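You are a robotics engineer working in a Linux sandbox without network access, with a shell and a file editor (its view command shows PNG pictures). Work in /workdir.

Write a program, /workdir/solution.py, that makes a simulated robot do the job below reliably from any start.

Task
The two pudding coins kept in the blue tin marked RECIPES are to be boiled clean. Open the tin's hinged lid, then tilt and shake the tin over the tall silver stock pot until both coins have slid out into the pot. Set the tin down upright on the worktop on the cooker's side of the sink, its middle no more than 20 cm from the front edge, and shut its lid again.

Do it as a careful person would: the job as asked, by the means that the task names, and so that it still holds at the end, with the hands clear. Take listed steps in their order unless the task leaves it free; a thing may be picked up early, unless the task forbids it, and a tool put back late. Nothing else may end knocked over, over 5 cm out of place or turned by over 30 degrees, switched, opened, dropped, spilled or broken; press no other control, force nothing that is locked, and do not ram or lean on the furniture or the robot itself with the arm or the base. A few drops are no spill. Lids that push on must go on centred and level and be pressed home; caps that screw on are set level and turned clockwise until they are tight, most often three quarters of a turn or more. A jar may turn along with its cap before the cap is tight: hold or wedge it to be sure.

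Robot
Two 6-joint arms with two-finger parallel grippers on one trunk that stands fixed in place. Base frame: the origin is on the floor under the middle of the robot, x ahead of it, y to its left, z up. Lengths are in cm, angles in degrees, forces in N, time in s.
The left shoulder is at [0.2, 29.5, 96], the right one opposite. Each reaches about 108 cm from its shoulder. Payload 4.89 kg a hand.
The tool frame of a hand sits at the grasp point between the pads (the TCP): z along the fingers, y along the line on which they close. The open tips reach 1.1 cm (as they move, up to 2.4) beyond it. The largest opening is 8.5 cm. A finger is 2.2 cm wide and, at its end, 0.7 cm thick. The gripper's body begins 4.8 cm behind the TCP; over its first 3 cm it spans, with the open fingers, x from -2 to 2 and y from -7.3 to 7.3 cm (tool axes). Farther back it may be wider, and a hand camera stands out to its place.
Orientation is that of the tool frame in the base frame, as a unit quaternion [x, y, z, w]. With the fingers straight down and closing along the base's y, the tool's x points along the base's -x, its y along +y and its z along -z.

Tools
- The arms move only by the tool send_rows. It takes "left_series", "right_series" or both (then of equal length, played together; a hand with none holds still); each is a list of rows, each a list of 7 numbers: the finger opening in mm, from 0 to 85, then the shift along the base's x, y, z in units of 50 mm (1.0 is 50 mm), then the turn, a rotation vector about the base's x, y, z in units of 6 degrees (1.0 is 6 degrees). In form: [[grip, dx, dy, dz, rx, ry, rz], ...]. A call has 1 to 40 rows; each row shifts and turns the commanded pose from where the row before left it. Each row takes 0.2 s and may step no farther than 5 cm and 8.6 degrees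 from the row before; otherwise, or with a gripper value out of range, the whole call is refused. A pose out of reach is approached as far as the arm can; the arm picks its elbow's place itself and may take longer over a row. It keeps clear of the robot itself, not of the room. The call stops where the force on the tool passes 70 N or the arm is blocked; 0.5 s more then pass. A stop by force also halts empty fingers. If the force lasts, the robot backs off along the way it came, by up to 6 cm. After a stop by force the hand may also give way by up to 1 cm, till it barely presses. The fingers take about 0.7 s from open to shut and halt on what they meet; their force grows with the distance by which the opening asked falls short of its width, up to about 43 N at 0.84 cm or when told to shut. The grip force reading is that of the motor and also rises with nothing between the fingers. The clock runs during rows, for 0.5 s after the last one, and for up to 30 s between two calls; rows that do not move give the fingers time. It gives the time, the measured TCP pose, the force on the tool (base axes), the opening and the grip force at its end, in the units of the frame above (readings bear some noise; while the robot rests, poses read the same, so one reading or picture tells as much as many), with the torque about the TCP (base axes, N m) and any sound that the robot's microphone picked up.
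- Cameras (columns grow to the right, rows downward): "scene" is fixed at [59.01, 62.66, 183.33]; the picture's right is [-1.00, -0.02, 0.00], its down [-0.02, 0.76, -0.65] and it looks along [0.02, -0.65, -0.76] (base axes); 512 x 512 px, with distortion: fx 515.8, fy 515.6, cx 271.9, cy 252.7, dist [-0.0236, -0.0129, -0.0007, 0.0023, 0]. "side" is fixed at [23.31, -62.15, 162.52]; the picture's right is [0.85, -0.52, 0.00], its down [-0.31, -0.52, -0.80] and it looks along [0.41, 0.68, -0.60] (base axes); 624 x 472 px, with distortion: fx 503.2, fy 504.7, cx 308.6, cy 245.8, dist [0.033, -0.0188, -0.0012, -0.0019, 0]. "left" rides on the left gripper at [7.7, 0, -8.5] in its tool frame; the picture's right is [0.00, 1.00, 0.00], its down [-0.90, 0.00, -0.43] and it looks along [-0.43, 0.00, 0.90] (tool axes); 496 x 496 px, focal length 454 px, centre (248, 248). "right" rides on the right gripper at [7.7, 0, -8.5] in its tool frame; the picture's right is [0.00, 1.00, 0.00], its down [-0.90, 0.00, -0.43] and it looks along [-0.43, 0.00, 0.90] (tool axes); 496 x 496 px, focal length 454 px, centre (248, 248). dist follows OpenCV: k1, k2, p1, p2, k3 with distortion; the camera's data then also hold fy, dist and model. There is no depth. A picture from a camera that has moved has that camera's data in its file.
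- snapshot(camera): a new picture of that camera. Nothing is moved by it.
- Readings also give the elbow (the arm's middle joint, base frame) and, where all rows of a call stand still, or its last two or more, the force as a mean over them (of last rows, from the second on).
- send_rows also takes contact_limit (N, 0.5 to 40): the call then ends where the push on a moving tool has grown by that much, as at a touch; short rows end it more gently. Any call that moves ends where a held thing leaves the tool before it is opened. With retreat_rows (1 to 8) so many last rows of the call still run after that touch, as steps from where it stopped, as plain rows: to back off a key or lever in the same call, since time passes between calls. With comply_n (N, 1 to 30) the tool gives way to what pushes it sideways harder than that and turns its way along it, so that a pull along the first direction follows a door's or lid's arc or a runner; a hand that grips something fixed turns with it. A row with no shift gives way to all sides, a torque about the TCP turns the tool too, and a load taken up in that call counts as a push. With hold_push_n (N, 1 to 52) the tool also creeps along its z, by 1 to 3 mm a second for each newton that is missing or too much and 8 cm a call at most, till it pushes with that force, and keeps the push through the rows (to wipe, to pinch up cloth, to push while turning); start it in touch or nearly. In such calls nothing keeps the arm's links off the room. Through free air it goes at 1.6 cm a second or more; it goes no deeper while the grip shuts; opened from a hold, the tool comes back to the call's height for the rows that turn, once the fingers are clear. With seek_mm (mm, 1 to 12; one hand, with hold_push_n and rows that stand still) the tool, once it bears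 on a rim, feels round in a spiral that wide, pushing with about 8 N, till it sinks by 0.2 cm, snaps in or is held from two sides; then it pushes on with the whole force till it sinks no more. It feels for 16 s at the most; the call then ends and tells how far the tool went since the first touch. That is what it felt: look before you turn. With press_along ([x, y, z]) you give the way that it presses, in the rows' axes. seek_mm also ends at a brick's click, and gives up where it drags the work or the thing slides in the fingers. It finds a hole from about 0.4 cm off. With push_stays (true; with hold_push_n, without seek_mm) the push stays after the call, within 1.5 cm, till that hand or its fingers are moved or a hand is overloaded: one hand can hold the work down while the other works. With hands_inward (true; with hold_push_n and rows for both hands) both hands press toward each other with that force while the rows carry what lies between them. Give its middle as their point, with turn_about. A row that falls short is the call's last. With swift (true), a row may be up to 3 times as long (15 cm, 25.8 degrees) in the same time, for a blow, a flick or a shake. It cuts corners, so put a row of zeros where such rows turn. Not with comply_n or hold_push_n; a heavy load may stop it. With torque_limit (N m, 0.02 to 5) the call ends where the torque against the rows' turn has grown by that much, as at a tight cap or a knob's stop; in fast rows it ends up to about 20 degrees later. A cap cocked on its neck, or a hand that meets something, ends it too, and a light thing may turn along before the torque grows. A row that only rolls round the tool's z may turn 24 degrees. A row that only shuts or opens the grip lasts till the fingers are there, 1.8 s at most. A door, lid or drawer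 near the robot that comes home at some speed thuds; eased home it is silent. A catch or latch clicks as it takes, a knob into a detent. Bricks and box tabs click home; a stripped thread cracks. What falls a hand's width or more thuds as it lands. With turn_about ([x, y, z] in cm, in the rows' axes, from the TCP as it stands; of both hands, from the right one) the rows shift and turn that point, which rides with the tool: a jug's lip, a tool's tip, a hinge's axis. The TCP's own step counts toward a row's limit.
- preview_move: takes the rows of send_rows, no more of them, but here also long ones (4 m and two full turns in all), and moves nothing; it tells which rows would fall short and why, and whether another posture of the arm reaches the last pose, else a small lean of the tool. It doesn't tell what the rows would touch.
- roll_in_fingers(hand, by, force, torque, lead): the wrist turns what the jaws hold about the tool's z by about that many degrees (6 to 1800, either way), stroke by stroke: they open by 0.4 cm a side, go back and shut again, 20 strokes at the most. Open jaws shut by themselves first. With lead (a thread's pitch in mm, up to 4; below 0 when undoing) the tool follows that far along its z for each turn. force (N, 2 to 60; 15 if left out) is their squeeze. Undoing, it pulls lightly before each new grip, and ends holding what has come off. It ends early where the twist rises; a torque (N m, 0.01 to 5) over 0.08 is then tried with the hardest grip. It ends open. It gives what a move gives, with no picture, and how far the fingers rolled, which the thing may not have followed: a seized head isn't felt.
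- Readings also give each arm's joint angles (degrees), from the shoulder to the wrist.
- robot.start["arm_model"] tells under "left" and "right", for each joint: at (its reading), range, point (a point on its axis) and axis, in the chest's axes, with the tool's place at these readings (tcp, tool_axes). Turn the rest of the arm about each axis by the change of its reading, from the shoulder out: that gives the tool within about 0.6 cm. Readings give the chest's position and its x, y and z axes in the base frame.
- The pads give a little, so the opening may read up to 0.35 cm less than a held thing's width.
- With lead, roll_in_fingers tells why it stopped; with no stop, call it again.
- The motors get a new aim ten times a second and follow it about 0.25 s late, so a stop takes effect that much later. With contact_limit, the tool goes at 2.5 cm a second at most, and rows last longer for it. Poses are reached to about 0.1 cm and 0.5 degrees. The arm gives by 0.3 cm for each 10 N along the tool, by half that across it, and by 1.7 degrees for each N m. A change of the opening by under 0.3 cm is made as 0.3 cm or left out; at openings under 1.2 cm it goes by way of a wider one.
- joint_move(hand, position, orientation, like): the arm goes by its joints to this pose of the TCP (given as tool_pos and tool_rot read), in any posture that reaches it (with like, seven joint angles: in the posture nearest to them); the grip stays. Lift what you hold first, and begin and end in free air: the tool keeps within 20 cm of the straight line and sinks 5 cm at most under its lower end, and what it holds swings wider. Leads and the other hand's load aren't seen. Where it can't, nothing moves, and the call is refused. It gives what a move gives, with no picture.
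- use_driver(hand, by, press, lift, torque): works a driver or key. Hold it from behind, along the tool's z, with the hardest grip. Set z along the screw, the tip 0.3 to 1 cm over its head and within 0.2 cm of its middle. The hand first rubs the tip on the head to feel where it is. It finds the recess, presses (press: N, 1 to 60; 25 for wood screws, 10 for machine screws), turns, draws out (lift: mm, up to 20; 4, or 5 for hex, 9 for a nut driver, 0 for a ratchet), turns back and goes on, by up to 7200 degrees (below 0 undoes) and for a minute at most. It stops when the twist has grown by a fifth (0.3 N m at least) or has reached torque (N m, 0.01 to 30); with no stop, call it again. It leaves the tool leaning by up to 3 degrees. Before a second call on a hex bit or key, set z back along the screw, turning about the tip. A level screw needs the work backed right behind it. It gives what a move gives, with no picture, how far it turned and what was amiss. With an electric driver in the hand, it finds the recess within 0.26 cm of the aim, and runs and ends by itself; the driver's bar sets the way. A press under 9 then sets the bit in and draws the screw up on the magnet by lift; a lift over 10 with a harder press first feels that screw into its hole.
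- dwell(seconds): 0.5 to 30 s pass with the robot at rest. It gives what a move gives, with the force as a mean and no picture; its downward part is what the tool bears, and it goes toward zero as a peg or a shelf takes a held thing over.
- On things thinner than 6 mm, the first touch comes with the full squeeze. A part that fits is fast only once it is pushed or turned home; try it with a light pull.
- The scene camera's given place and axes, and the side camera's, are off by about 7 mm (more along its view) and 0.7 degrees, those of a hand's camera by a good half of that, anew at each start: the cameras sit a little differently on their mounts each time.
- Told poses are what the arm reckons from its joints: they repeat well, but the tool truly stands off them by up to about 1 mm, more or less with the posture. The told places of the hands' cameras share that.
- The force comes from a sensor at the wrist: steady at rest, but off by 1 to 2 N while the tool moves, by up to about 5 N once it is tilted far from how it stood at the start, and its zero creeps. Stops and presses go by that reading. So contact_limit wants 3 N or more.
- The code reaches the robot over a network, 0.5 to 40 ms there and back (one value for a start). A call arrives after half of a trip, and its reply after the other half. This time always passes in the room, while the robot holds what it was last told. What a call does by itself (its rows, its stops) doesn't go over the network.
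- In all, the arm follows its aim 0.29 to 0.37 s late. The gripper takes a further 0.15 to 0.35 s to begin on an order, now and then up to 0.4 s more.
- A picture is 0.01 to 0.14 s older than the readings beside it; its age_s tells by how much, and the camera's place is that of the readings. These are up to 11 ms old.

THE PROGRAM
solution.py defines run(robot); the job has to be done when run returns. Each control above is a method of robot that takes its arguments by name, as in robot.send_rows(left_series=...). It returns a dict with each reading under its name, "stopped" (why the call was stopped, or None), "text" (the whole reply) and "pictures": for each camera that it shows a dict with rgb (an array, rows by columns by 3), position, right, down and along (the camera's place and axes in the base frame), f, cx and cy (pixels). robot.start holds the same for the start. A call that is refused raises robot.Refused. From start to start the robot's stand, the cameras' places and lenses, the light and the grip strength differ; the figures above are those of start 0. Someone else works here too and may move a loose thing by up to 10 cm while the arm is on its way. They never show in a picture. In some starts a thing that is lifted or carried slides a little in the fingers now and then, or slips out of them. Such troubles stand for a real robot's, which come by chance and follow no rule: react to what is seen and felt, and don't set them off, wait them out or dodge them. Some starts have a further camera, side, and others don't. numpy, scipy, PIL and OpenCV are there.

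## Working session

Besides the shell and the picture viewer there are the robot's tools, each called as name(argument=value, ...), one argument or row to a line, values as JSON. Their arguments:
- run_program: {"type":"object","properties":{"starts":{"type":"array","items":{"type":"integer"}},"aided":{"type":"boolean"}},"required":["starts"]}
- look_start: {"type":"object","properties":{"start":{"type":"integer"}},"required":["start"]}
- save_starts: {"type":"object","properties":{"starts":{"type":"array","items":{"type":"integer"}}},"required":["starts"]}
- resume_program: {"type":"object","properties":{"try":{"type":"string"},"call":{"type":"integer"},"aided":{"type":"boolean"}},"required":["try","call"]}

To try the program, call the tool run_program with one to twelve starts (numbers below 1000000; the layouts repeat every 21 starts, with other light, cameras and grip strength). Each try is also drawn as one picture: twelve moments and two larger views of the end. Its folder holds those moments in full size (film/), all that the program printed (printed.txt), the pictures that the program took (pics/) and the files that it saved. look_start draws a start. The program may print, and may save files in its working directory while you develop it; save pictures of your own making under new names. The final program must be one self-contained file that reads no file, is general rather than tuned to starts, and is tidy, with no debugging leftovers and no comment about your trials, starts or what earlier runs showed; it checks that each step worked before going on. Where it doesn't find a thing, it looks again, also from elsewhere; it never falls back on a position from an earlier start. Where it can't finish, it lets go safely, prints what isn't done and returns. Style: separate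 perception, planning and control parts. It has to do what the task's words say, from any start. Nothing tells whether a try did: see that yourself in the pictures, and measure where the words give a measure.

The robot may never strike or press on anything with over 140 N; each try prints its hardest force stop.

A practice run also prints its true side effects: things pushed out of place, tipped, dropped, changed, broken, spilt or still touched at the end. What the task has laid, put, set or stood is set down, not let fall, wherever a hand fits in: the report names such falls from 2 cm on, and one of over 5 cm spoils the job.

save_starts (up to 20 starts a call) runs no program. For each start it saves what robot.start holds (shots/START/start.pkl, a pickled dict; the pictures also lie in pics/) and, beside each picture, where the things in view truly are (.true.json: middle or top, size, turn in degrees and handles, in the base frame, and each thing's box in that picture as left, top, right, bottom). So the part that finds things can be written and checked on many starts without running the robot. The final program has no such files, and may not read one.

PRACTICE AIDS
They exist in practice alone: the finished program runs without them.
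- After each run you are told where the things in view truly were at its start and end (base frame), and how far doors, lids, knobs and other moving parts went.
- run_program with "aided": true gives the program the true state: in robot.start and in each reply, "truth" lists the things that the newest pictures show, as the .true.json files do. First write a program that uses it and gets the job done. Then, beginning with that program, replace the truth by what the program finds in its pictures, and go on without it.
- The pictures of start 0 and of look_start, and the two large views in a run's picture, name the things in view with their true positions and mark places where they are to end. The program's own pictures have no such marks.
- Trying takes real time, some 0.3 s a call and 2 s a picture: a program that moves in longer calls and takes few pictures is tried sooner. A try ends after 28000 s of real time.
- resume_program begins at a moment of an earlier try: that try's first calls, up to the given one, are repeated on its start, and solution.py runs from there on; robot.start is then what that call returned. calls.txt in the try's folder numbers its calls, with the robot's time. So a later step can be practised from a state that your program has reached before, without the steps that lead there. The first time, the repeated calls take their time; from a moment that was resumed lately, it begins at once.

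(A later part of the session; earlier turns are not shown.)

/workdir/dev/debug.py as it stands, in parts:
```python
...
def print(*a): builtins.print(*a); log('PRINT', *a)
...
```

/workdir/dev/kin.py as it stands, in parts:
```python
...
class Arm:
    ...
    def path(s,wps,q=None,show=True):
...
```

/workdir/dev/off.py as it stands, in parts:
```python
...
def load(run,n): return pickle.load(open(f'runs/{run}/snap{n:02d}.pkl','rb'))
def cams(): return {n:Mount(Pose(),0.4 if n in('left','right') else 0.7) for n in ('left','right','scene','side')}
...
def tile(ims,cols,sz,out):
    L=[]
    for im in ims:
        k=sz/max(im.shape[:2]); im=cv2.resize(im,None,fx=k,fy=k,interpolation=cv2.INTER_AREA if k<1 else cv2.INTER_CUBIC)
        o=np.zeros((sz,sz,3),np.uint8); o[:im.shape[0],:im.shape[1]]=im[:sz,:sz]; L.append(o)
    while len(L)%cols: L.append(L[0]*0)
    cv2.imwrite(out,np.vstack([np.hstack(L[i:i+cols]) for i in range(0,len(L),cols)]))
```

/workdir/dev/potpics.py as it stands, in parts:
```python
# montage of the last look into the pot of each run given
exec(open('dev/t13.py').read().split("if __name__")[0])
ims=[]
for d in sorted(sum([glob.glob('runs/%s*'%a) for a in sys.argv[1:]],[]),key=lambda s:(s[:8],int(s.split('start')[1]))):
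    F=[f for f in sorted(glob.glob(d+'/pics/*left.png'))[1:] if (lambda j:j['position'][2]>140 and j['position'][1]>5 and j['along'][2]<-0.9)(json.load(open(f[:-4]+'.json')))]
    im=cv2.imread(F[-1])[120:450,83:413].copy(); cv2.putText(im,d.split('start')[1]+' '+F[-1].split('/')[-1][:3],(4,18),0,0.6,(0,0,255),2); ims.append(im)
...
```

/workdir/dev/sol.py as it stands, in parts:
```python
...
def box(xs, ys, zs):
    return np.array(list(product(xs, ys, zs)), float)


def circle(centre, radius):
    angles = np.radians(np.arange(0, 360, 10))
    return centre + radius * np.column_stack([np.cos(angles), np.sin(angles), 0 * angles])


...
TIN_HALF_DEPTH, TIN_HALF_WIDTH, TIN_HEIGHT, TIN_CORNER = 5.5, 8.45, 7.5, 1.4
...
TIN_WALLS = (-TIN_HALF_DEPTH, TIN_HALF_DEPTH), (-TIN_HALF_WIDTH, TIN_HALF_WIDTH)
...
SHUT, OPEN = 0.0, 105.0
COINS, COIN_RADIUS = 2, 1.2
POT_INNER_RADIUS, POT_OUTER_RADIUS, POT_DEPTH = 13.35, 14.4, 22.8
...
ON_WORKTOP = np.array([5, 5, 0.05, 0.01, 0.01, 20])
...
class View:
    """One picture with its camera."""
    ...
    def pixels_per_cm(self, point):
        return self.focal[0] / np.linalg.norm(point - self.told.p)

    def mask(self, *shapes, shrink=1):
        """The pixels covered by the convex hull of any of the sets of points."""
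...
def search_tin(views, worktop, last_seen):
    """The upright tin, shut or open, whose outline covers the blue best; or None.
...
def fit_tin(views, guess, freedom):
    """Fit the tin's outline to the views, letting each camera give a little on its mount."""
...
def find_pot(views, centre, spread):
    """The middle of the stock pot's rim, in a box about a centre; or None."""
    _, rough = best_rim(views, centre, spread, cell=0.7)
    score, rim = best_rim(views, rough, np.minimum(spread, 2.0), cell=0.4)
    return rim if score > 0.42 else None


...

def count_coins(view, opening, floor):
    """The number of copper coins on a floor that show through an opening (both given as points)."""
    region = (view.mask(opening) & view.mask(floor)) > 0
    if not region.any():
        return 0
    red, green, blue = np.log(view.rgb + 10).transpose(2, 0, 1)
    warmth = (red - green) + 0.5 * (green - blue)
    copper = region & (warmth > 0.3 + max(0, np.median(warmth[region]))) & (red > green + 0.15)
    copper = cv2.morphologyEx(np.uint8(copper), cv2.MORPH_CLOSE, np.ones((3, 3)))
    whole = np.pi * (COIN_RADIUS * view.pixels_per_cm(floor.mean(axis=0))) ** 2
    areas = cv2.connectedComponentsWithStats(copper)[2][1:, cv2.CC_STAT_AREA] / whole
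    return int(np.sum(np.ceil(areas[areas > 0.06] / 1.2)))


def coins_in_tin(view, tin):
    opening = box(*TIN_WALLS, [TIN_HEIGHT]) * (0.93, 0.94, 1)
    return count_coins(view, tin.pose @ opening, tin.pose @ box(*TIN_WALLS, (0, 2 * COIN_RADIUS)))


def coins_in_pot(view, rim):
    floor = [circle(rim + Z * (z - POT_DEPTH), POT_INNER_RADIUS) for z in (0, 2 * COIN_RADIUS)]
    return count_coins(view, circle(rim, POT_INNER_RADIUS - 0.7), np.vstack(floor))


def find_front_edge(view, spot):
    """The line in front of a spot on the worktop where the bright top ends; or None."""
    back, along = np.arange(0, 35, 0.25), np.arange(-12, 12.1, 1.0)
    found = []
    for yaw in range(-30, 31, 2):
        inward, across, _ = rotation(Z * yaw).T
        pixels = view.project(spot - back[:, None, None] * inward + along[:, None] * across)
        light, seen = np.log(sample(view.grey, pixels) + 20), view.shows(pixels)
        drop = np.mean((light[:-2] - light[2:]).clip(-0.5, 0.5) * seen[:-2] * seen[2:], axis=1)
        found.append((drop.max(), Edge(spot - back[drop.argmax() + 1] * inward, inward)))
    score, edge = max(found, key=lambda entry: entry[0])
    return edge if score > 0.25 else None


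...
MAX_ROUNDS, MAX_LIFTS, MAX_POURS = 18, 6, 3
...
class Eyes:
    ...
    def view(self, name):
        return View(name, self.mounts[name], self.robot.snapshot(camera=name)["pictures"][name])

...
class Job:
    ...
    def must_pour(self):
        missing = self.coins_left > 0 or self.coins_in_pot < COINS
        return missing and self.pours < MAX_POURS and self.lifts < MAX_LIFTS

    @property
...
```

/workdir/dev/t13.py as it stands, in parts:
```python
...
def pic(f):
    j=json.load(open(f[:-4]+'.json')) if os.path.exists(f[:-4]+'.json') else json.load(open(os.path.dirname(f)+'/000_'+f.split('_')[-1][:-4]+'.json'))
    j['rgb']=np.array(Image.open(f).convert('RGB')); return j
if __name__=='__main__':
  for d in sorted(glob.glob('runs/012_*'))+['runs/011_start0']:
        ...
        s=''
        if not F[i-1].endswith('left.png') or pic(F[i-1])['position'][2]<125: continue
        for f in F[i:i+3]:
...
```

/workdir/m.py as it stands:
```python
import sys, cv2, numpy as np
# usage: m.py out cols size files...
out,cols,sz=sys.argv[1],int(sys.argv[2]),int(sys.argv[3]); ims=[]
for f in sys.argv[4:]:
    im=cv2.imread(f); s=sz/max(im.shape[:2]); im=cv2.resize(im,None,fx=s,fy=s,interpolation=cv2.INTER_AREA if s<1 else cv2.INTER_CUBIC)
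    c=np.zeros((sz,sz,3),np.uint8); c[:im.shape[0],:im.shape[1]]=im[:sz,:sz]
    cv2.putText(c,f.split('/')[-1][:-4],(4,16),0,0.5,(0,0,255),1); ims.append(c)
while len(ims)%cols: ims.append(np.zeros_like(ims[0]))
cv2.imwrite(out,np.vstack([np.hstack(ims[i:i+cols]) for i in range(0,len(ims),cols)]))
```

View /workdir/v/pots.png

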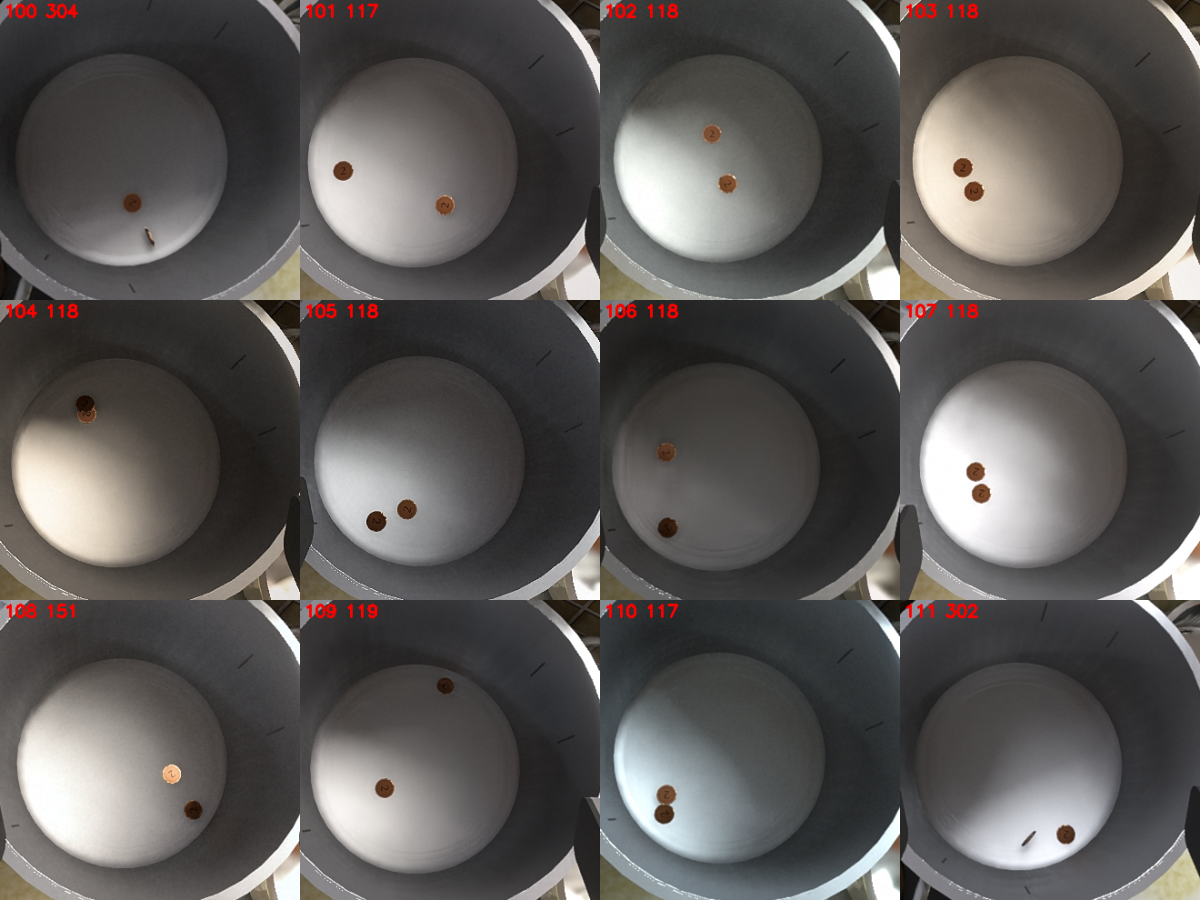

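```bash
cd /workdir && cat dev/t13.py | head -40; cat dev/off.py; cat > dev/potall.py <<'EOF'
exec(open('dev/t13.py').read().split("if __name__")[0])
ims=[]
for d in sys.argv[1:]:
    F=[f for f in sorted(glob.glob(d+'/pics/*left.png'))[1:] if (lambda j:j['position'][2]>140 and j['position'][1]>5 and j['along'][2]<-0.8)(json.load(open(f[:-4]+'.json')))]
    print(d,[f.split('/')[-1][:3] for f in F])
    for f in F[1:5]:
        im=cv2.imread(f)[180:450,93:363].copy(); cv2.putText(im,d.split('start')[1]+' '+f.split('/')[-1][:3],(4,18),0,0.6,(0,0,255),2); ims.append(im)
tile(ims,4,400,'v/potall.png')
EOF
python dev/potall.py runs/019_start100 runs/019_start111
```

```text
exec(open('dev/off.py').read())
import os,re
from PIL import Image
def pic(f):
    j=json.load(open(f[:-4]+'.json')) if os.path.exists(f[:-4]+'.json') else json.load(open(os.path.dirname(f)+'/000_'+f.split('_')[-1][:-4]+'.json'))
    j['rgb']=np.array(Image.open(f).convert('RGB')); return j
if __name__=='__main__':
  for d in sorted(glob.glob('runs/012_*'))+['runs/011_start0']:
    log=open(d+'/log.txt').read(); rim=np.array(re.search(r'rim \[(.*?)\]',log).group(1).split(),float)
    F=sorted(glob.glob(d+'/pics/*.png')); C=cams(); out=[]
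    R=[i for i,f in enumerate(F) if f.endswith('right.png') and pic(f)['along'][2]>-0.66 and not f.split('/')[-1].startswith('000')]
    for i in R:
        s=''
        if not F[i-1].endswith('left.png') or pic(F[i-1])['position'][2]<125: continue
        for f in F[i:i+3]:
            n=f.split('_')[-1][:-4]; v=View(n,C[n],pic(f))
            _,r=best_rim([v],rim,np.array((14,14,0)),0.7); sc,r=best_rim([v],r,np.array((2,2,0)),0.4)
            s+=' %.2f/%4.1f'%(sc,np.linalg.norm(r-rim))
        out.append(F[i].split('/')[-1][:3]+s)
    print(d[-7:],' | '.join(out[:3]))
import pickle,time,sys,glob,json
exec(open('dev/sol.py').read())
np.set_printoptions(precision=2,suppress=True,linewidth=200)
def load(run,n): return pickle.load(open(f'runs/{run}/snap{n:02d}.pkl','rb'))
def cams(): return {n:Mount(Pose(),0.4 if n in('left','right') else 0.7) for n in ('left','right','scene','side')}
def views(C,d,names=None): return [View(n,C[n],d[n]) for n in (names or C) if n in d]
def adopt(C,off):
    for n in off: C[n].offset=off[n]; C[n].slack*=0.25 if n=='left' else 0.5
def yaw(p): return round(np.degrees(np.arctan2(p.R[1,0],p.R[0,0])),1)
def truth(d,name):
    t=d['truth']; t=t['things'] if isinstance(t,dict) else t
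    return next((a for a in t if a['name']==name),None)
def tool(d): l=d['last']; return Pose(l['left_tool_pos'],Rotation.from_quat(l['left_tool_rot']).as_matrix())
def draw(view,tin):
    im=cv2.cvtColor(np.uint8(view.rgb.clip(0,255)),cv2.COLOR_RGB2BGR)
    p,n=tin_outline(view,tin,None)
    for u in view.project(tin.pose@p): cv2.circle(im,tuple(np.int32(u*16)),12,(0,0,255),-1,shift=4)
    return im
def tile(ims,cols,sz,out):
    L=[]
    for im in ims:
        k=sz/max(im.shape[:2]); im=cv2.resize(im,None,fx=k,fy=k,interpolation=cv2.INTER_AREA if k<1 else cv2.INTER_CUBIC)
        o=np.zeros((sz,sz,3),np.uint8); o[:im.shape[0],:im.shape[1]]=im[:sz,:sz]; L.append(o)
    while len(L)%cols: L.append(L[0]*0)
    cv2.imwrite(out,np.vstack([np.hstack(L[i:i+cols]) for i in range(0,len(L),cols)]))
runs/019_start100 ['022', '119', '122', '129', '209', '212', '218', '295', '298', '304']
runs/019_start111 ['022', '117', '120', '127', '207', '210', '216', '293', '296', '302']
```

View /workdir/v/potall.png

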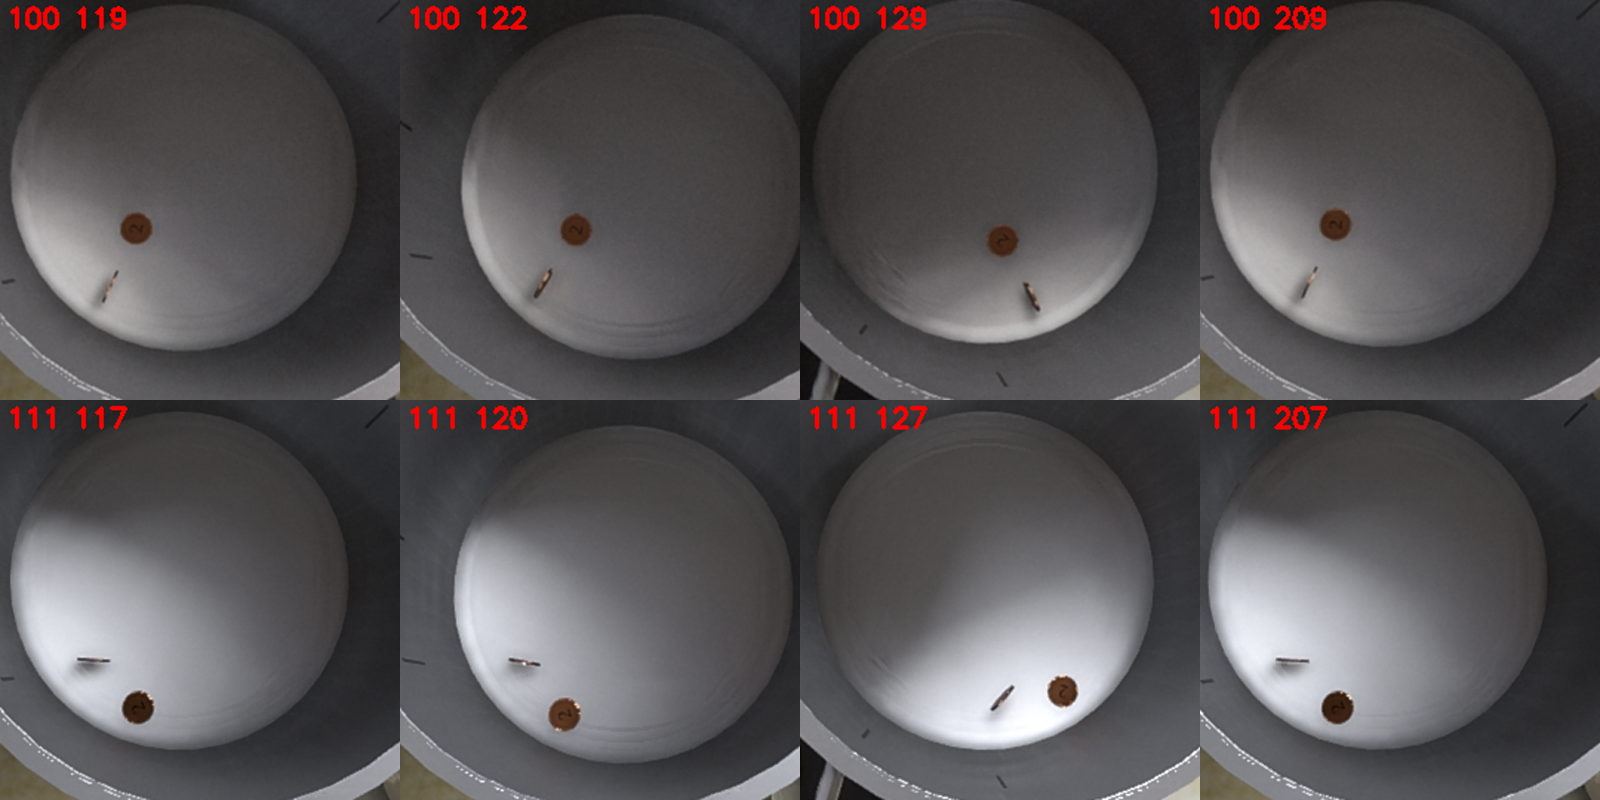

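```bash
cd /workdir && cat > dev/t20.py <<'EOF'
exec(open('dev/t13.py').read().split("if __name__")[0])
import pickle
cache='dev/potcache.pkl'
C=pickle.load(open(cache,'rb')) if os.path.exists(cache) else {}
for d in sorted(glob.glob('runs/01[2-9]*')+glob.glob('runs/02*')):
    for f in sorted(glob.glob(d+'/pics/*left.png'))[1:]:
        if f in C: continue
        if not os.path.exists(f[:-4]+'.json'): continue
        j=json.load(open(f[:-4]+'.json'))
        if not (j['position'][2]>140 and j['position'][1]>5 and j['along'][2]<-0.8): continue
        v=View('left',cams()['left'],pic(f))
        c=np.array(j['position'])+np.array(j['along'])*(116.3-j['position'][2])/j['along'][2]
        C[f]=find_pot([v],c,(12,12,0))
pickle.dump(C,open(cache,'wb'))
print(len(C),sum(r is None for r in C.values()))
for f,rim in C.items():
    if rim is None: continue
    v=View('left',cams()['left'],pic(f))
    floor=np.vstack([circle(rim + Z * (z - POT_DEPTH), POT_INNER_RADIUS) for z in (0, 2 * COIN_RADIUS)])
    region=(v.mask(circle(rim,POT_INNER_RADIUS-0.7))&v.mask(floor))>0
    ppc=v.pixels_per_cm(floor.mean(axis=0))
    dark=cv2.morphologyEx(np.log(v.grey+10),cv2.MORPH_BLACKHAT,cv2.getStructuringElement(cv2.MORPH_ELLIPSE,(9,9)))
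    red, green, blue = np.log(v.rgb + 10).transpose(2, 0, 1)
    warmth = (red - green) + 0.5 * (green - blue)
    copper = region & (warmth > 0.3 + max(0, np.median(warmth[region]))) & (red > green + 0.15)
    big=cv2.morphologyEx(np.uint8(copper),cv2.MORPH_OPEN,np.ones((5,5)))
    far=cv2.dilate(big,np.ones((13,13)))==0
    n=coins_in_pot(v,rim)
    m=(dark*region*far)
    if m.max()>0.1 or n==1 or n>2: print(f[5:],n,round(float(m.max()),2),np.unravel_index(m.argmax(),m.shape), round(ppc,1))
EOF
time python dev/t20.py | sed 's/np.int64//g'
```

```text
122 16
012_start15/pics/022_left.png 0 0.14 ((219), (302)) 8.6
012_start15/pics/117_left.png 2 0.14 ((286), (333)) 8.6
012_start16/pics/022_left.png 0 0.12 ((339), (318)) 8.4
012_start16/pics/125_left.png 2 0.13 ((265), (325)) 8.6
012_start17/pics/022_left.png 0 0.12 ((417), (226)) 8.6
012_start17/pics/117_left.png 2 0.14 ((361), (109)) 8.6
012_start18/pics/022_left.png 0 0.16 ((346), (115)) 8.4
012_start18/pics/125_left.png 2 0.17 ((366), (127)) 8.5
012_start19/pics/117_left.png 2 0.1 ((199), (273)) 8.6
012_start20/pics/022_left.png 0 0.11 ((324), (333)) 8.5
012_start20/pics/116_left.png 2 0.11 ((347), (319)) 8.5
012_start21/pics/022_left.png 0 0.13 ((205), (277)) 8.6
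012_start21/pics/117_left.png 2 0.13 ((389), (143)) 8.6
012_start22/pics/022_left.png 0 0.15 ((388), (144)) 8.6
012_start22/pics/123_left.png 2 0.13 ((400), (272)) 8.6
012_start23/pics/022_left.png 0 0.16 ((378), (298)) 8.5
012_start23/pics/116_left.png 2 0.16 ((278), (330)) 8.6
012_start24/pics/022_left.png 0 0.11 ((199), (265)) 8.5
012_start24/pics/116_left.png 2 0.12 ((401), (272)) 8.6
012_start25/pics/022_left.png 0 0.15 ((381), (141)) 8.5
012_start25/pics/125_left.png 2 0.16 ((365), (115)) 8.6
012_start26/pics/022_left.png 0 0.13 ((313), (337)) 8.5
012_start26/pics/116_left.png 2 0.13 ((197), (269)) 8.5
014_start0/pics/021_left.png 0 0.16 ((197), (252)) 8.6
014_start15/pics/021_left.png 0 0.15 ((233), (309)) 8.5
014_start15/pics/124_left.png 0 0.13 ((339), (324)) 8.6
014_start15/pics/204_left.png 2 0.15 ((188), (252)) 8.6
014_start16/pics/021_left.png 0 0.14 ((304), (333)) 9.0
014_start17/pics/021_left.png 0 0.12 ((349), (318)) 8.6
014_start17/pics/113_left.png 0 0.14 ((417), (210)) 8.6
014_start17/pics/192_left.png 2 0.12 ((321), (97)) 8.6
014_start19/pics/021_left.png 0 0.12 ((199), (265)) 8.6
014_start19/pics/193_left.png 2 0.11 ((200), (267)) 8.6
014_start21/pics/021_left.png 0 0.13 ((380), (137)) 8.5
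014_start21/pics/116_left.png 0 0.15 ((366), (120)) 8.6
014_start21/pics/198_left.png 2 0.13 ((389), (146)) 8.6
017_start0/pics/022_left.png 0 0.14 ((378), (302)) 8.5
017_start0/pics/190_left.png 2 0.13 ((258), (99)) 8.6
017_start16/pics/022_left.png 0 0.13 ((192), (255)) 8.4
017_start16/pics/212_left.png 2 0.12 ((349), (320)) 8.6
017_start17/pics/022_left.png 0 0.13 ((416), (201)) 8.6
017_start17/pics/205_left.png 2 0.12 ((342), (99)) 8.7
017_start18/pics/022_left.png 0 0.16 ((365), (127)) 8.4
017_start18/pics/205_left.png 2 0.16 ((381), (133)) 8.6
017_start20/pics/022_left.png 0 0.12 ((319), (335)) 8.5
017_start24/pics/022_left.png 0 0.13 ((205), (277)) 8.5
017_start24/pics/196_left.png 2 0.12 ((193), (263)) 8.5
018_start0/pics/031_left.png 0 0.11 ((216), (281)) 8.6
018_start0/pics/116_left.png 0 0.12 ((200), (250)) 8.6
018_start0/pics/179_left.png 0 0.11 ((390), (285)) 8.5
018_start0/pics/246_left.png 2 0.14 ((214), (133)) 8.5
018_start16/pics/031_left.png 0 0.11 ((193), (291)) 8.9
018_start16/pics/116_left.png 0 0.11 ((338), (329)) 9.0
018_start16/pics/180_left.png 0 0.13 ((240), (317)) 8.6
018_start16/pics/245_left.png 2 0.12 ((301), (329)) 8.6
018_start20/pics/031_left.png 0 0.11 ((181), (205)) 8.4
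018_start20/pics/115_left.png 0 0.11 ((313), (334)) 8.4
018_start20/pics/178_left.png 0 0.11 ((193), (273)) 8.5
018_start26/pics/031_left.png 0 0.12 ((306), (333)) 8.5
018_start26/pics/116_left.png 0 0.14 ((200), (267)) 8.5
018_start26/pics/180_left.png 0 0.12 ((197), (260)) 8.5
018_start26/pics/246_left.png 2 0.13 ((367), (316)) 8.5
019_start100/pics/022_left.png 0 0.12 ((191), (272)) 8.4
019_start100/pics/119_left.png 1 0.49 ((381), (163)) 8.6
019_start100/pics/122_left.png 1 0.66 ((377), (185)) 8.6
019_start100/pics/129_left.png 1 0.72 ((372), (245)) 8.6
019_start100/pics/209_left.png 1 0.55 ((377), (163)) 8.6
019_start100/pics/212_left.png 1 0.67 ((379), (182)) 8.6
019_start100/pics/218_left.png 1 0.8 ((373), (242)) 8.6
019_start100/pics/295_left.png 1 0.49 ((374), (164)) 8.6
019_start100/pics/298_left.png 1 0.87 ((380), (181)) 8.6
019_start100/pics/304_left.png 1 0.87 ((373), (244)) 8.6
019_start101/pics/022_left.png 0 0.15 ((395), (150)) 8.5
019_start101/pics/117_left.png 2 0.13 ((416), (204)) 8.6
019_start102/pics/022_left.png 0 0.16 ((383), (141)) 8.5
019_start102/pics/118_left.png 2 0.17 ((229), (119)) 8.7
019_start103/pics/022_left.png 0 0.14 ((240), (117)) 8.5
019_start103/pics/118_left.png 2 0.16 ((396), (150)) 8.6
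019_start104/pics/022_left.png 0 0.17 ((236), (103)) 8.8
019_start104/pics/118_left.png 2 0.18 ((235), (115)) 8.6
019_start105/pics/022_left.png 0 0.17 ((377), (324)) 8.9
019_start105/pics/118_left.png 2 0.15 ((329), (327)) 8.6
019_start106/pics/022_left.png 0 0.13 ((207), (284)) 8.6
019_start106/pics/118_left.png 2 0.14 ((204), (271)) 8.5
019_start107/pics/022_left.png 0 0.12 ((206), (279)) 8.5
019_start107/pics/118_left.png 2 0.12 ((378), (305)) 8.6
019_start108/pics/022_left.png 0 0.15 ((373), (132)) 8.5
019_start108/pics/151_left.png 2 0.17 ((359), (318)) 8.6
019_start109/pics/022_left.png 0 0.15 ((375), (124)) 8.5
019_start109/pics/119_left.png 2 0.13 ((380), (119)) 8.7
019_start110/pics/022_left.png 0 0.13 ((373), (303)) 8.5
019_start110/pics/117_left.png 2 0.14 ((194), (277)) 8.6
019_start111/pics/022_left.png 0 0.14 ((372), (126)) 8.5
019_start111/pics/117_left.png 1 0.51 ((356), (164)) 8.6
019_start111/pics/120_left.png 1 0.68 ((358), (185)) 8.6
019_start111/pics/127_left.png 1 0.94 ((387), (224)) 8.6
019_start111/pics/207_left.png 1 0.5 ((356), (163)) 8.6
019_start111/pics/210_left.png 1 0.66 ((359), (188)) 8.6
019_start111/pics/216_left.png 1 1.13 ((386), (220)) 8.6
019_start111/pics/293_left.png 1 0.49 ((353), (160)) 8.6
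019_start111/pics/296_left.png 1 0.61 ((358), (186)) 8.6
019_start111/pics/302_left.png 1 1.09 ((388), (219)) 8.6
real	0m6.954s
user	0m6.428s
sys	0m0.299s
```

```bash
cd /workdir && python - <<'EOF'
import re
s=open('dev/sol.py').read()
old=s[s.index('def count_coins('):s.index('def find_front_edge')]
new='''def count_coins(view, opening, floor, marks=False):
    """The number of coins on a floor that show through an opening (both given as points).

    A coin is a copper patch, or one of the given marks in the picture.
    """
    region = (view.mask(opening) & view.mask(floor)) > 0
    if not region.any():
        return 0
    red, green, blue = np.log(view.rgb + 10).transpose(2, 0, 1)
    warmth = (red - green) + 0.5 * (green - blue)
    copper = (warmth > 0.3 + max(0, np.median(warmth[region]))) & (red > green + 0.15)
    coins = cv2.morphologyEx(np.uint8(region & (copper | marks)), cv2.MORPH_CLOSE, np.ones((5, 5)))
    whole = np.pi * (COIN_RADIUS * view.pixels_per_cm(floor.mean(axis=0))) ** 2
    areas = cv2.connectedComponentsWithStats(coins)[2][1:, cv2.CC_STAT_AREA] / whole
    return int(np.sum(np.ceil(areas[areas > 0.05] / 1.2)))


def coins_in_tin(view, tin):
    opening = box(*TIN_WALLS, [TIN_HEIGHT]) * (0.93, 0.94, 1)
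    return count_coins(view, tin.pose @ opening, tin.pose @ box(*TIN_WALLS, (0, 2 * COIN_RADIUS)))


def coins_in_pot(view, rim):
    """The number of coins in the pot; one that stands on its edge shows as a thin dark line."""
    floor = [circle(rim + Z * (z - POT_DEPTH), POT_INNER_RADIUS) for z in (0, 2 * COIN_RADIUS)]
    lines = cv2.morphologyEx(np.log(view.grey + 10), cv2.MORPH_BLACKHAT, np.ones((7, 7))) > 0.25
    return count_coins(view, circle(rim, POT_INNER_RADIUS - 0.7), np.vstack(floor), lines)


'''
open('dev/sol.py','w').write(s.replace(old,new))
EOF
cat > dev/t21.py <<'EOF'
exec(open('dev/t13.py').read().split("if __name__")[0])
src=open('dev/sol.py').read()
f=src[src.index('def count_coins('):src.index('def coins_in_tin')].replace('    return int(np.sum','    global AR; AR=areas\n    return int(np.sum')
exec(f)
C=pickle.load(open('dev/potcache.pkl','rb'))
print([f[5:] for f,r in C.items() if r is None])
allA=[]
for f,rim in C.items():
    if rim is None: continue
    v=View('left',cams()['left'],pic(f))
    n=coins_in_pot(v,rim)
    if len(AR): print(f[5:-9],n,np.round(AR,2))
EOF
python dev/t21.py
```

```text
['014_start15/pics/103_left.png', '014_start17/pics/094_left.png', '014_start19/pics/095_left.png', '014_start21/pics/097_left.png', '018_start0/pics/003_left.png', '018_start0/pics/026_left.png', '018_start0/pics/111_left.png', '018_start16/pics/003_left.png', '018_start16/pics/026_left.png', '018_start16/pics/111_left.png', '018_start20/pics/003_left.png', '018_start20/pics/026_left.png', '018_start20/pics/110_left.png', '018_start26/pics/003_left.png', '018_start26/pics/026_left.png', '018_start26/pics/111_left.png']
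012_start15/pics/117 2 [0.84 0.91]
012_start16/pics/125 2 [0.84 0.95]
012_start17/pics/117 2 [0.92 0.93]
012_start18/pics/125 2 [0.8  0.82]
012_start19/pics/117 2 [0.83 0.9 ]
012_start20/pics/116 2 [0.84 1.  ]
012_start21/pics/117 2 [0.83 0.89]
012_start22/pics/123 2 [0.93 0.97]
012_start23/pics/116 2 [0.83 0.94]
012_start24/pics/116 2 [0.92 0.91]
012_start25/pics/125 2 [0.87 0.95]
012_start26/pics/116 2 [0.73 0.92]
014_start15/pics/204 2 [0.85 0.89]
014_start17/pics/192 2 [0.74 0.86]
014_start19/pics/193 2 [0.78 0.85]
014_start21/pics/198 2 [0.79 0.87]
017_start0/pics/190 2 [0.81 0.84]
017_start16/pics/212 2 [0.9  0.99]
017_start17/pics/205 2 [0.91 0.88]
017_start18/pics/205 2 [0.75 0.81]
017_start20/pics/192 2 [0.93 0.94]
017_start24/pics/196 2 [1.78]
018_start0/pics/246 2 [0.87 0.84]
018_start16/pics/245 2 [1.93]
018_start20/pics/241 2 [0.97 0.95]
018_start26/pics/246 2 [0.91 0.93]
019_start100/pics/119 2 [0.95 0.03 0.01 0.07]
019_start100/pics/122 2 [0.94 0.19]
019_start100/pics/129 2 [0.96 0.23]
019_start100/pics/209 2 [0.94 0.02 0.1 ]
019_start100/pics/212 2 [0.93 0.19]
019_start100/pics/218 2 [0.97 0.25]
019_start100/pics/295 2 [0.96 0.01 0.09]
019_start100/pics/298 2 [0.93 0.21]
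019_start100/pics/304 2 [0.95 0.22]
019_start101/pics/117 2 [0.95 0.93]
019_start102/pics/118 2 [0.85 0.87]
019_start103/pics/118 2 [0.92 0.94]
019_start104/pics/118 2 [1.49]
019_start105/pics/118 2 [0.97 1.02]
019_start106/pics/118 2 [0.94 1.  ]
019_start107/pics/118 2 [1.85]
019_start108/pics/151 2 [0.7  0.89]
019_start109/pics/119 2 [0.71 0.88]
019_start110/pics/117 2 [1.88]
019_start111/pics/117 2 [0.09 0.9 ]
019_start111/pics/120 2 [0.04 0.06 0.94]
019_start111/pics/127 2 [0.79 0.26]
019_start111/pics/207 1 [0.02 0.03 0.9 ]
019_start111/pics/210 1 [0.05 0.04 0.92]
019_start111/pics/216 2 [0.8  0.25]
019_start111/pics/293 1 [0.04 0.9 ]
019_start111/pics/296 2 [0.1  0.93]
019_start111/pics/302 2 [0.81 0.26]
```

```bash
cd /workdir && sed -i 's/cv2.MORPH_CLOSE, np.ones((5, 5)))/cv2.MORPH_CLOSE, np.ones((9, 9)))/; s/areas\[areas > 0.05\]/areas[areas > 0.04]/; s/np.ones((7, 7))) > 0.25/np.ones((7, 7))) > 0.22/' dev/sol.py && python dev/t21.py | tail -n +2 | awk '{printf "%s | ", $0} END {print ""}' | sed 's/_start/s/g; s/\/pics\// /g'
cat > dev/t22.py <<'EOF'
# coins in the tin, in all overhead pictures of the unaided runs
exec(open('dev/t13.py').read().split("if __name__")[0])
src=open('dev/sol.py').read()
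f=src[src.index('def count_coins('):src.index('def coins_in_tin')].replace('    return int(np.sum','    global AR; AR=areas\n    return int(np.sum')
exec(f)
for d in sorted(sum([glob.glob('runs/%s*'%a) for a in sys.argv[1:]],[])):
    out=[]
    F=sorted(glob.glob(d+'/pics/*.png'))
    for i,f in enumerate(F):
        if not f.endswith('left.png') or i<4: continue
        j=json.load(open(f[:-4]+'.json'))
        if j['along'][2]>-0.95 or j['position'][1]>0 or not F[min(i+1,len(F)-1)].endswith('right.png'): continue
        C=cams(); G=[g for g in F[i:i+4]]; seen=set(); V=[]
        for g in G:
            n=g.split('_')[-1][:-4]
            if n in seen: break
            seen.add(n); V.append(View(n,C[n],pic(g)))
        g=search_tin(V,90.2,None); fit=fit_tin(V,g,ON_WORKTOP)
        if fit.tin.lid!=OPEN: continue
        C['left'].offset=fit.offsets['left']
        n=coins_in_tin(V[0],fit.tin); out.append(f"{f.split('/')[-1][:3]}:{n}{np.round(AR,2)}")
    print(d[-3:],' '.join(out))
EOF
time python dev/t22.py 019
```

```text
012s15 117 2 [0.85 0.92] | 012s16 125 2 [0.85 0.96] | 012s17 117 2 [0.92 0.93] | 012s18 125 2 [0.81 0.83] | 012s19 117 2 [0.83 0.91] | 012s20 116 2 [0.84 1.  ] | 012s21 117 2 [0.83 0.9 ] | 012s22 123 2 [0.93 0.99] | 012s23 116 2 [0.84 0.94] | 012s24 116 2 [0.92 0.91] | 012s25 125 2 [0.87 0.97] | 012s26 116 2 [0.74 0.92] | 014s15 204 2 [0.85 0.89] | 014s17 192 2 [0.74 0.86] | 014s19 193 2 [0.78 0.86] | 014s21 198 2 [0.8  0.87] | 017s0 190 2 [0.81 0.86] | 017s16 212 2 [0.9 1. ] | 017s17 205 2 [0.91 0.89] | 017s18 205 2 [0.75 0.82] | 017s20 192 2 [0.94 0.99] | 017s24 196 2 [1.79] | 018s0 246 2 [0.87 0.85] | 018s16 245 2 [2.06] | 018s20 241 2 [0.99 0.95] | 018s26 246 2 [0.91 0.94] | 019s100 119 2 [0.95 0.04 0.12] | 019s100 122 2 [0.94 0.2 ] | 019s100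 129 2 [0.96 0.25] | 019s100 209 2 [0.94 0.02 0.12] | 019s100 212 2 [0.93 0.2 ] | 019s100 218 2 [0.97 0.27] | 019s100 295 2 [0.96 0.02 0.12] | 019s100 298 2 [0.93 0.23] | 019s100 304 2 [0.95 0.24] | 019s101 117 2 [0.96 0.93] | 019s102 118 2 [0.85 0.87] | 019s103 118 2 [1.95] | 019s104 118 2 [1.49] | 019s105 118 2 [0.97 1.04] | 019s106 118 2 [0.94 1.01] | 019s107 118 2 [1.99] | 019s108 151 2 [0.7 0.9] | 019s109 119 2 [0.71 0.9 ] | 019s110 117 2 [1.96] | 019s111 117 2 [0.11 0.92] | 019s111 120 2 [0.13 0.95] | 019s111 127 2 [0.79 0.26] | 019s111 207 2 [0.09 0.92] | 019s111 210 2 [0.1  0.92] | 019s111 216 2 [0.81 0.26] | 019s111 293 2 [0.07 0.91] | 019s111 296 2 [0.12 0.93] | 019s111 302 2 [0.82 0.28] | 
100 040:2[1.08 1.09] 113:0[] 135:0[] 202:0[] 224:0[] 289:0[] 309:0[]
101 039:2[1.01 1.02] 111:0[] 121:0[]
102 039:2[0.93 0.92] 112:0[] 122:0[]
103 039:2[1.06 1.09] 112:0[] 122:0[]
104 039:2[1.05 1.03] 112:0[] 122:0[]
105 039:2[0.93 0.95] 112:0[] 122:0[]
106 039:2[1.06 1.07] 112:0[] 122:0[]
107 039:2[1.   0.99] 112:0[] 122:0[]
108 039:2[1.01 1.  ] 071:2[1.   0.99] 145:0[] 155:0[]
109 040:2[0.97 0.97] 113:0[] 123:0[]
110 039:2[0.93 0.9 ] 111:0[] 121:0[]
111 039:2[0.93 0.91] 111:0[] 133:0[] 201:0[] 222:0[] 287:0[] 307:0[]
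real	0m43.748s
user	1m10.127s
sys	0m0.598s
```

```bash
cd /workdir && python - <<'EOF'
s=open('dev/sol.py').read()
old='''        missing = self.coins_left > 0 or self.coins_in_pot < COINS
        return missing and self.pours < MAX_POURS and self.lifts < MAX_LIFTS
'''
new='''        """Whether the tin shows a coin, or may still hide one that the pot lacks."""
        hidden = self.coins_in_pot < COINS and self.pours < 2
        return (self.coins_left > 0 or hidden) and self.pours < MAX_POURS and self.lifts < MAX_LIFTS
'''
assert old in s
open('dev/sol.py','w').write(s.replace(old,new))
EOF
sed -n 44,84p runs/019_start108/calls.txt | cut -c1-200; ls runs/019_start108/pics/*.png | sed 's/.*\///' | tr '\n' ' '
```

```text
44 56.7 s snapshot
45 58.9 s send_rows
46 62.9 s send_rows
47 64.8 s send_rows
48 66.4 s send_rows
49 66.4 s snapshot
50 66.5 s snapshot
51 66.5 s snapshot
52 66.5 s snapshot
53 68.6 s send_rows
54 68.6 s snapshot
55 68.6 s snapshot
56 68.6 s snapshot
57 68.7 s snapshot
58 71.2 s send_rows
59 71.2 s preview_move
60 73.0 s send_rows
61 73.0 s preview_move
62 73.0 s preview_move
63 80.2 s send_rows
64 80.2 s snapshot
65 80.2 s snapshot
66 80.3 s snapshot
67 80.3 s snapshot
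68 80.8 s preview_move
69 80.8 s preview_move
70 88.8 s send_rows
71 88.8 s snapshot
72 88.8 s snapshot
73 88.9 s snapshot
74 88.9 s snapshot
75 91.0 s send_rows
76 95.0 s send_rows
77 97.2 s send_rows
78 98.7 s send_rows
79 98.8 s snapshot
80 98.8 s snapshot
81 98.8 s snapshot
82 98.8 s snapshot
83 99.3 s preview_move
84 102.3 s send_rows
000_left.png 000_right.png 000_scene.png 000_side.png 003_right.png 007_left.png 010_left.png 014_left.png 015_right.png 016_scene.png 017_side.png 018_left.png 022_left.png 025_left.png 026_right.png 027_scene.png 028_side.png 031_left.png 032_right.png 033_scene.png 034_side.png 039_left.png 040_right.png 041_scene.png 042_side.png 046_left.png 047_right.png 048_scene.png 049_side.png 055_left.png 056_right.png 057_scene.png 058_side.png 060_left.png 061_right.png 062_scene.png 063_side.png 071_left.png 072_right.png 073_scene.png 074_side.png 079_left.png 080_right.png 081_scene.png 082_side.png 088_left.png 089_right.png 090_scene.png 091_side.png 097_left.png 098_right.png 099_scene.png 100_side.png 104_left.png 105_right.png 106_scene.png 107_side.png 121_left.png 122_right.png 123_scene.png 124_side.png 128_left.png 129_right.png 130_scene.png 131_side.png 134_left.png 135_right.png 136_scene.png 137_side.png 145_left.png 146_right.png 147_scene.png 148_side.png 151_left.png 155_left.png 156_right.png 157_scene.png 158_side.png 161_left.png 162_right.png 163_scene.png 164_side.png 173_left.png 174_right.png 175_scene.png 176_side.png 181_left.png 182_right.png 183_scene.png 184_side.png 
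```

```bash
cd /workdir && P=runs/019_start108/pics; python m.py v/a.png 4 400 $P/046_left.png $P/055_left.png $P/060_left.png $P/071_left.png $P/047_right.png $P/056_right.png $P/061_right.png $P/072_right.png
```

```text
(no output)
```

View /workdir/v/a.png

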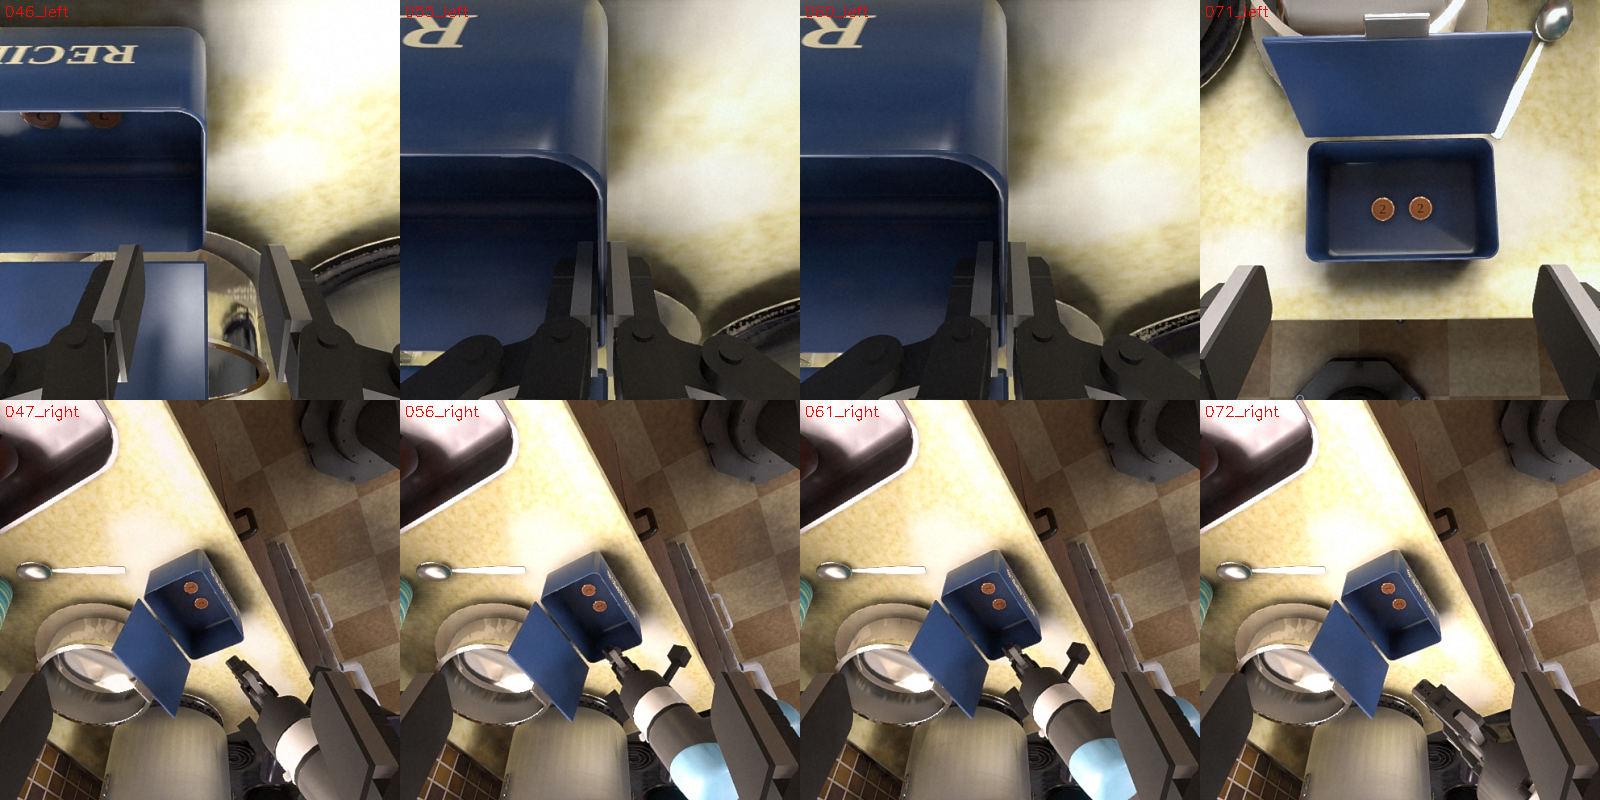

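```bash
cd /workdir && P=runs/019_start108/pics; Q=runs/019_start105/pics; ls $Q/*right.png | tail -4; tail -32 runs/019_start108/calls.txt | tr '\n' ';'; python m.py v/a.png 4 400 $P/156_right.png $P/162_right.png $P/174_right.png $P/181_left.png $(ls $Q/*right.png | tail -4 | head -3) $(ls $Q/*left.png | tail -1)
```

```text
runs/019_start105/pics/123_right.png
runs/019_start105/pics/129_right.png
runs/019_start105/pics/141_right.png
runs/019_start105/pics/149_right.png
135 167.4 s send_rows;136 167.4 s snapshot;137 167.5 s preview_move;138 171.4 s send_rows;139 171.5 s snapshot;140 171.5 s snapshot;141 171.5 s snapshot;142 171.5 s snapshot;143 172.1 s preview_move;144 177.1 s send_rows;145 177.1 s snapshot;146 177.1 s snapshot;147 177.1 s snapshot;148 177.2 s snapshot;149 181.3 s send_rows;150 189.8 s send_rows;151 194.6 s send_rows;152 197.0 s send_rows;153 197.0 s preview_move;154 201.6 s send_rows;155 201.6 s snapshot;156 201.6 s snapshot;157 201.7 s snapshot;158 201.7 s snapshot;159 202.2 s preview_move;160 204.2 s send_rows;161 204.2 s preview_move;162 206.2 s send_rows;163 206.2 s snapshot;164 206.2 s snapshot;165 206.3 s snapshot;166 206.3 s snapshot;
```

View /workdir/v/a.png

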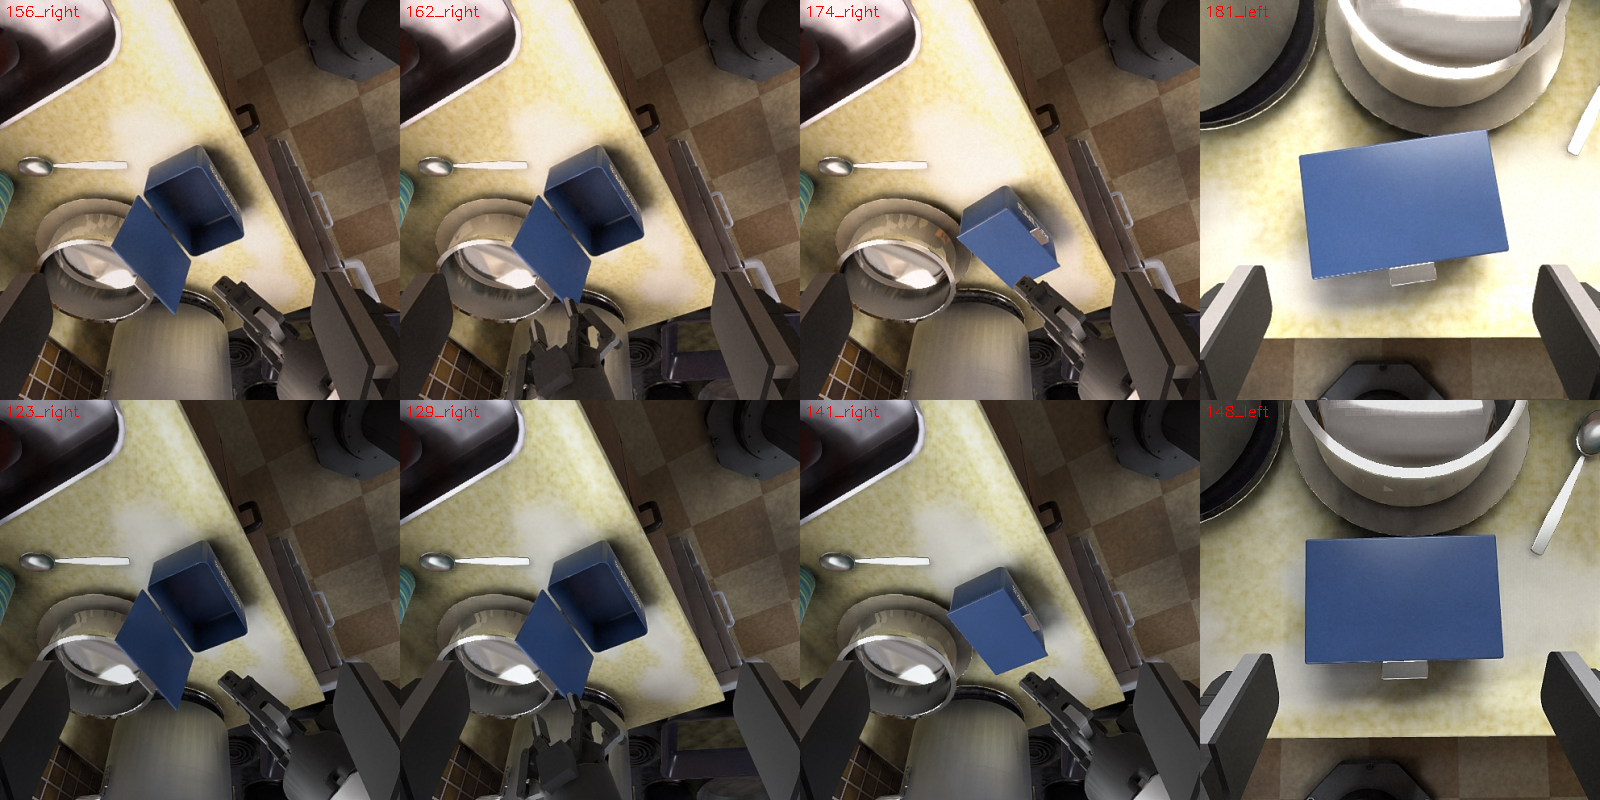

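```bash
cd /workdir && cp dev/sol.py solution.py && python -c "import solution" && awk 'length>100' solution.py | wc -l
```

```text
0
```

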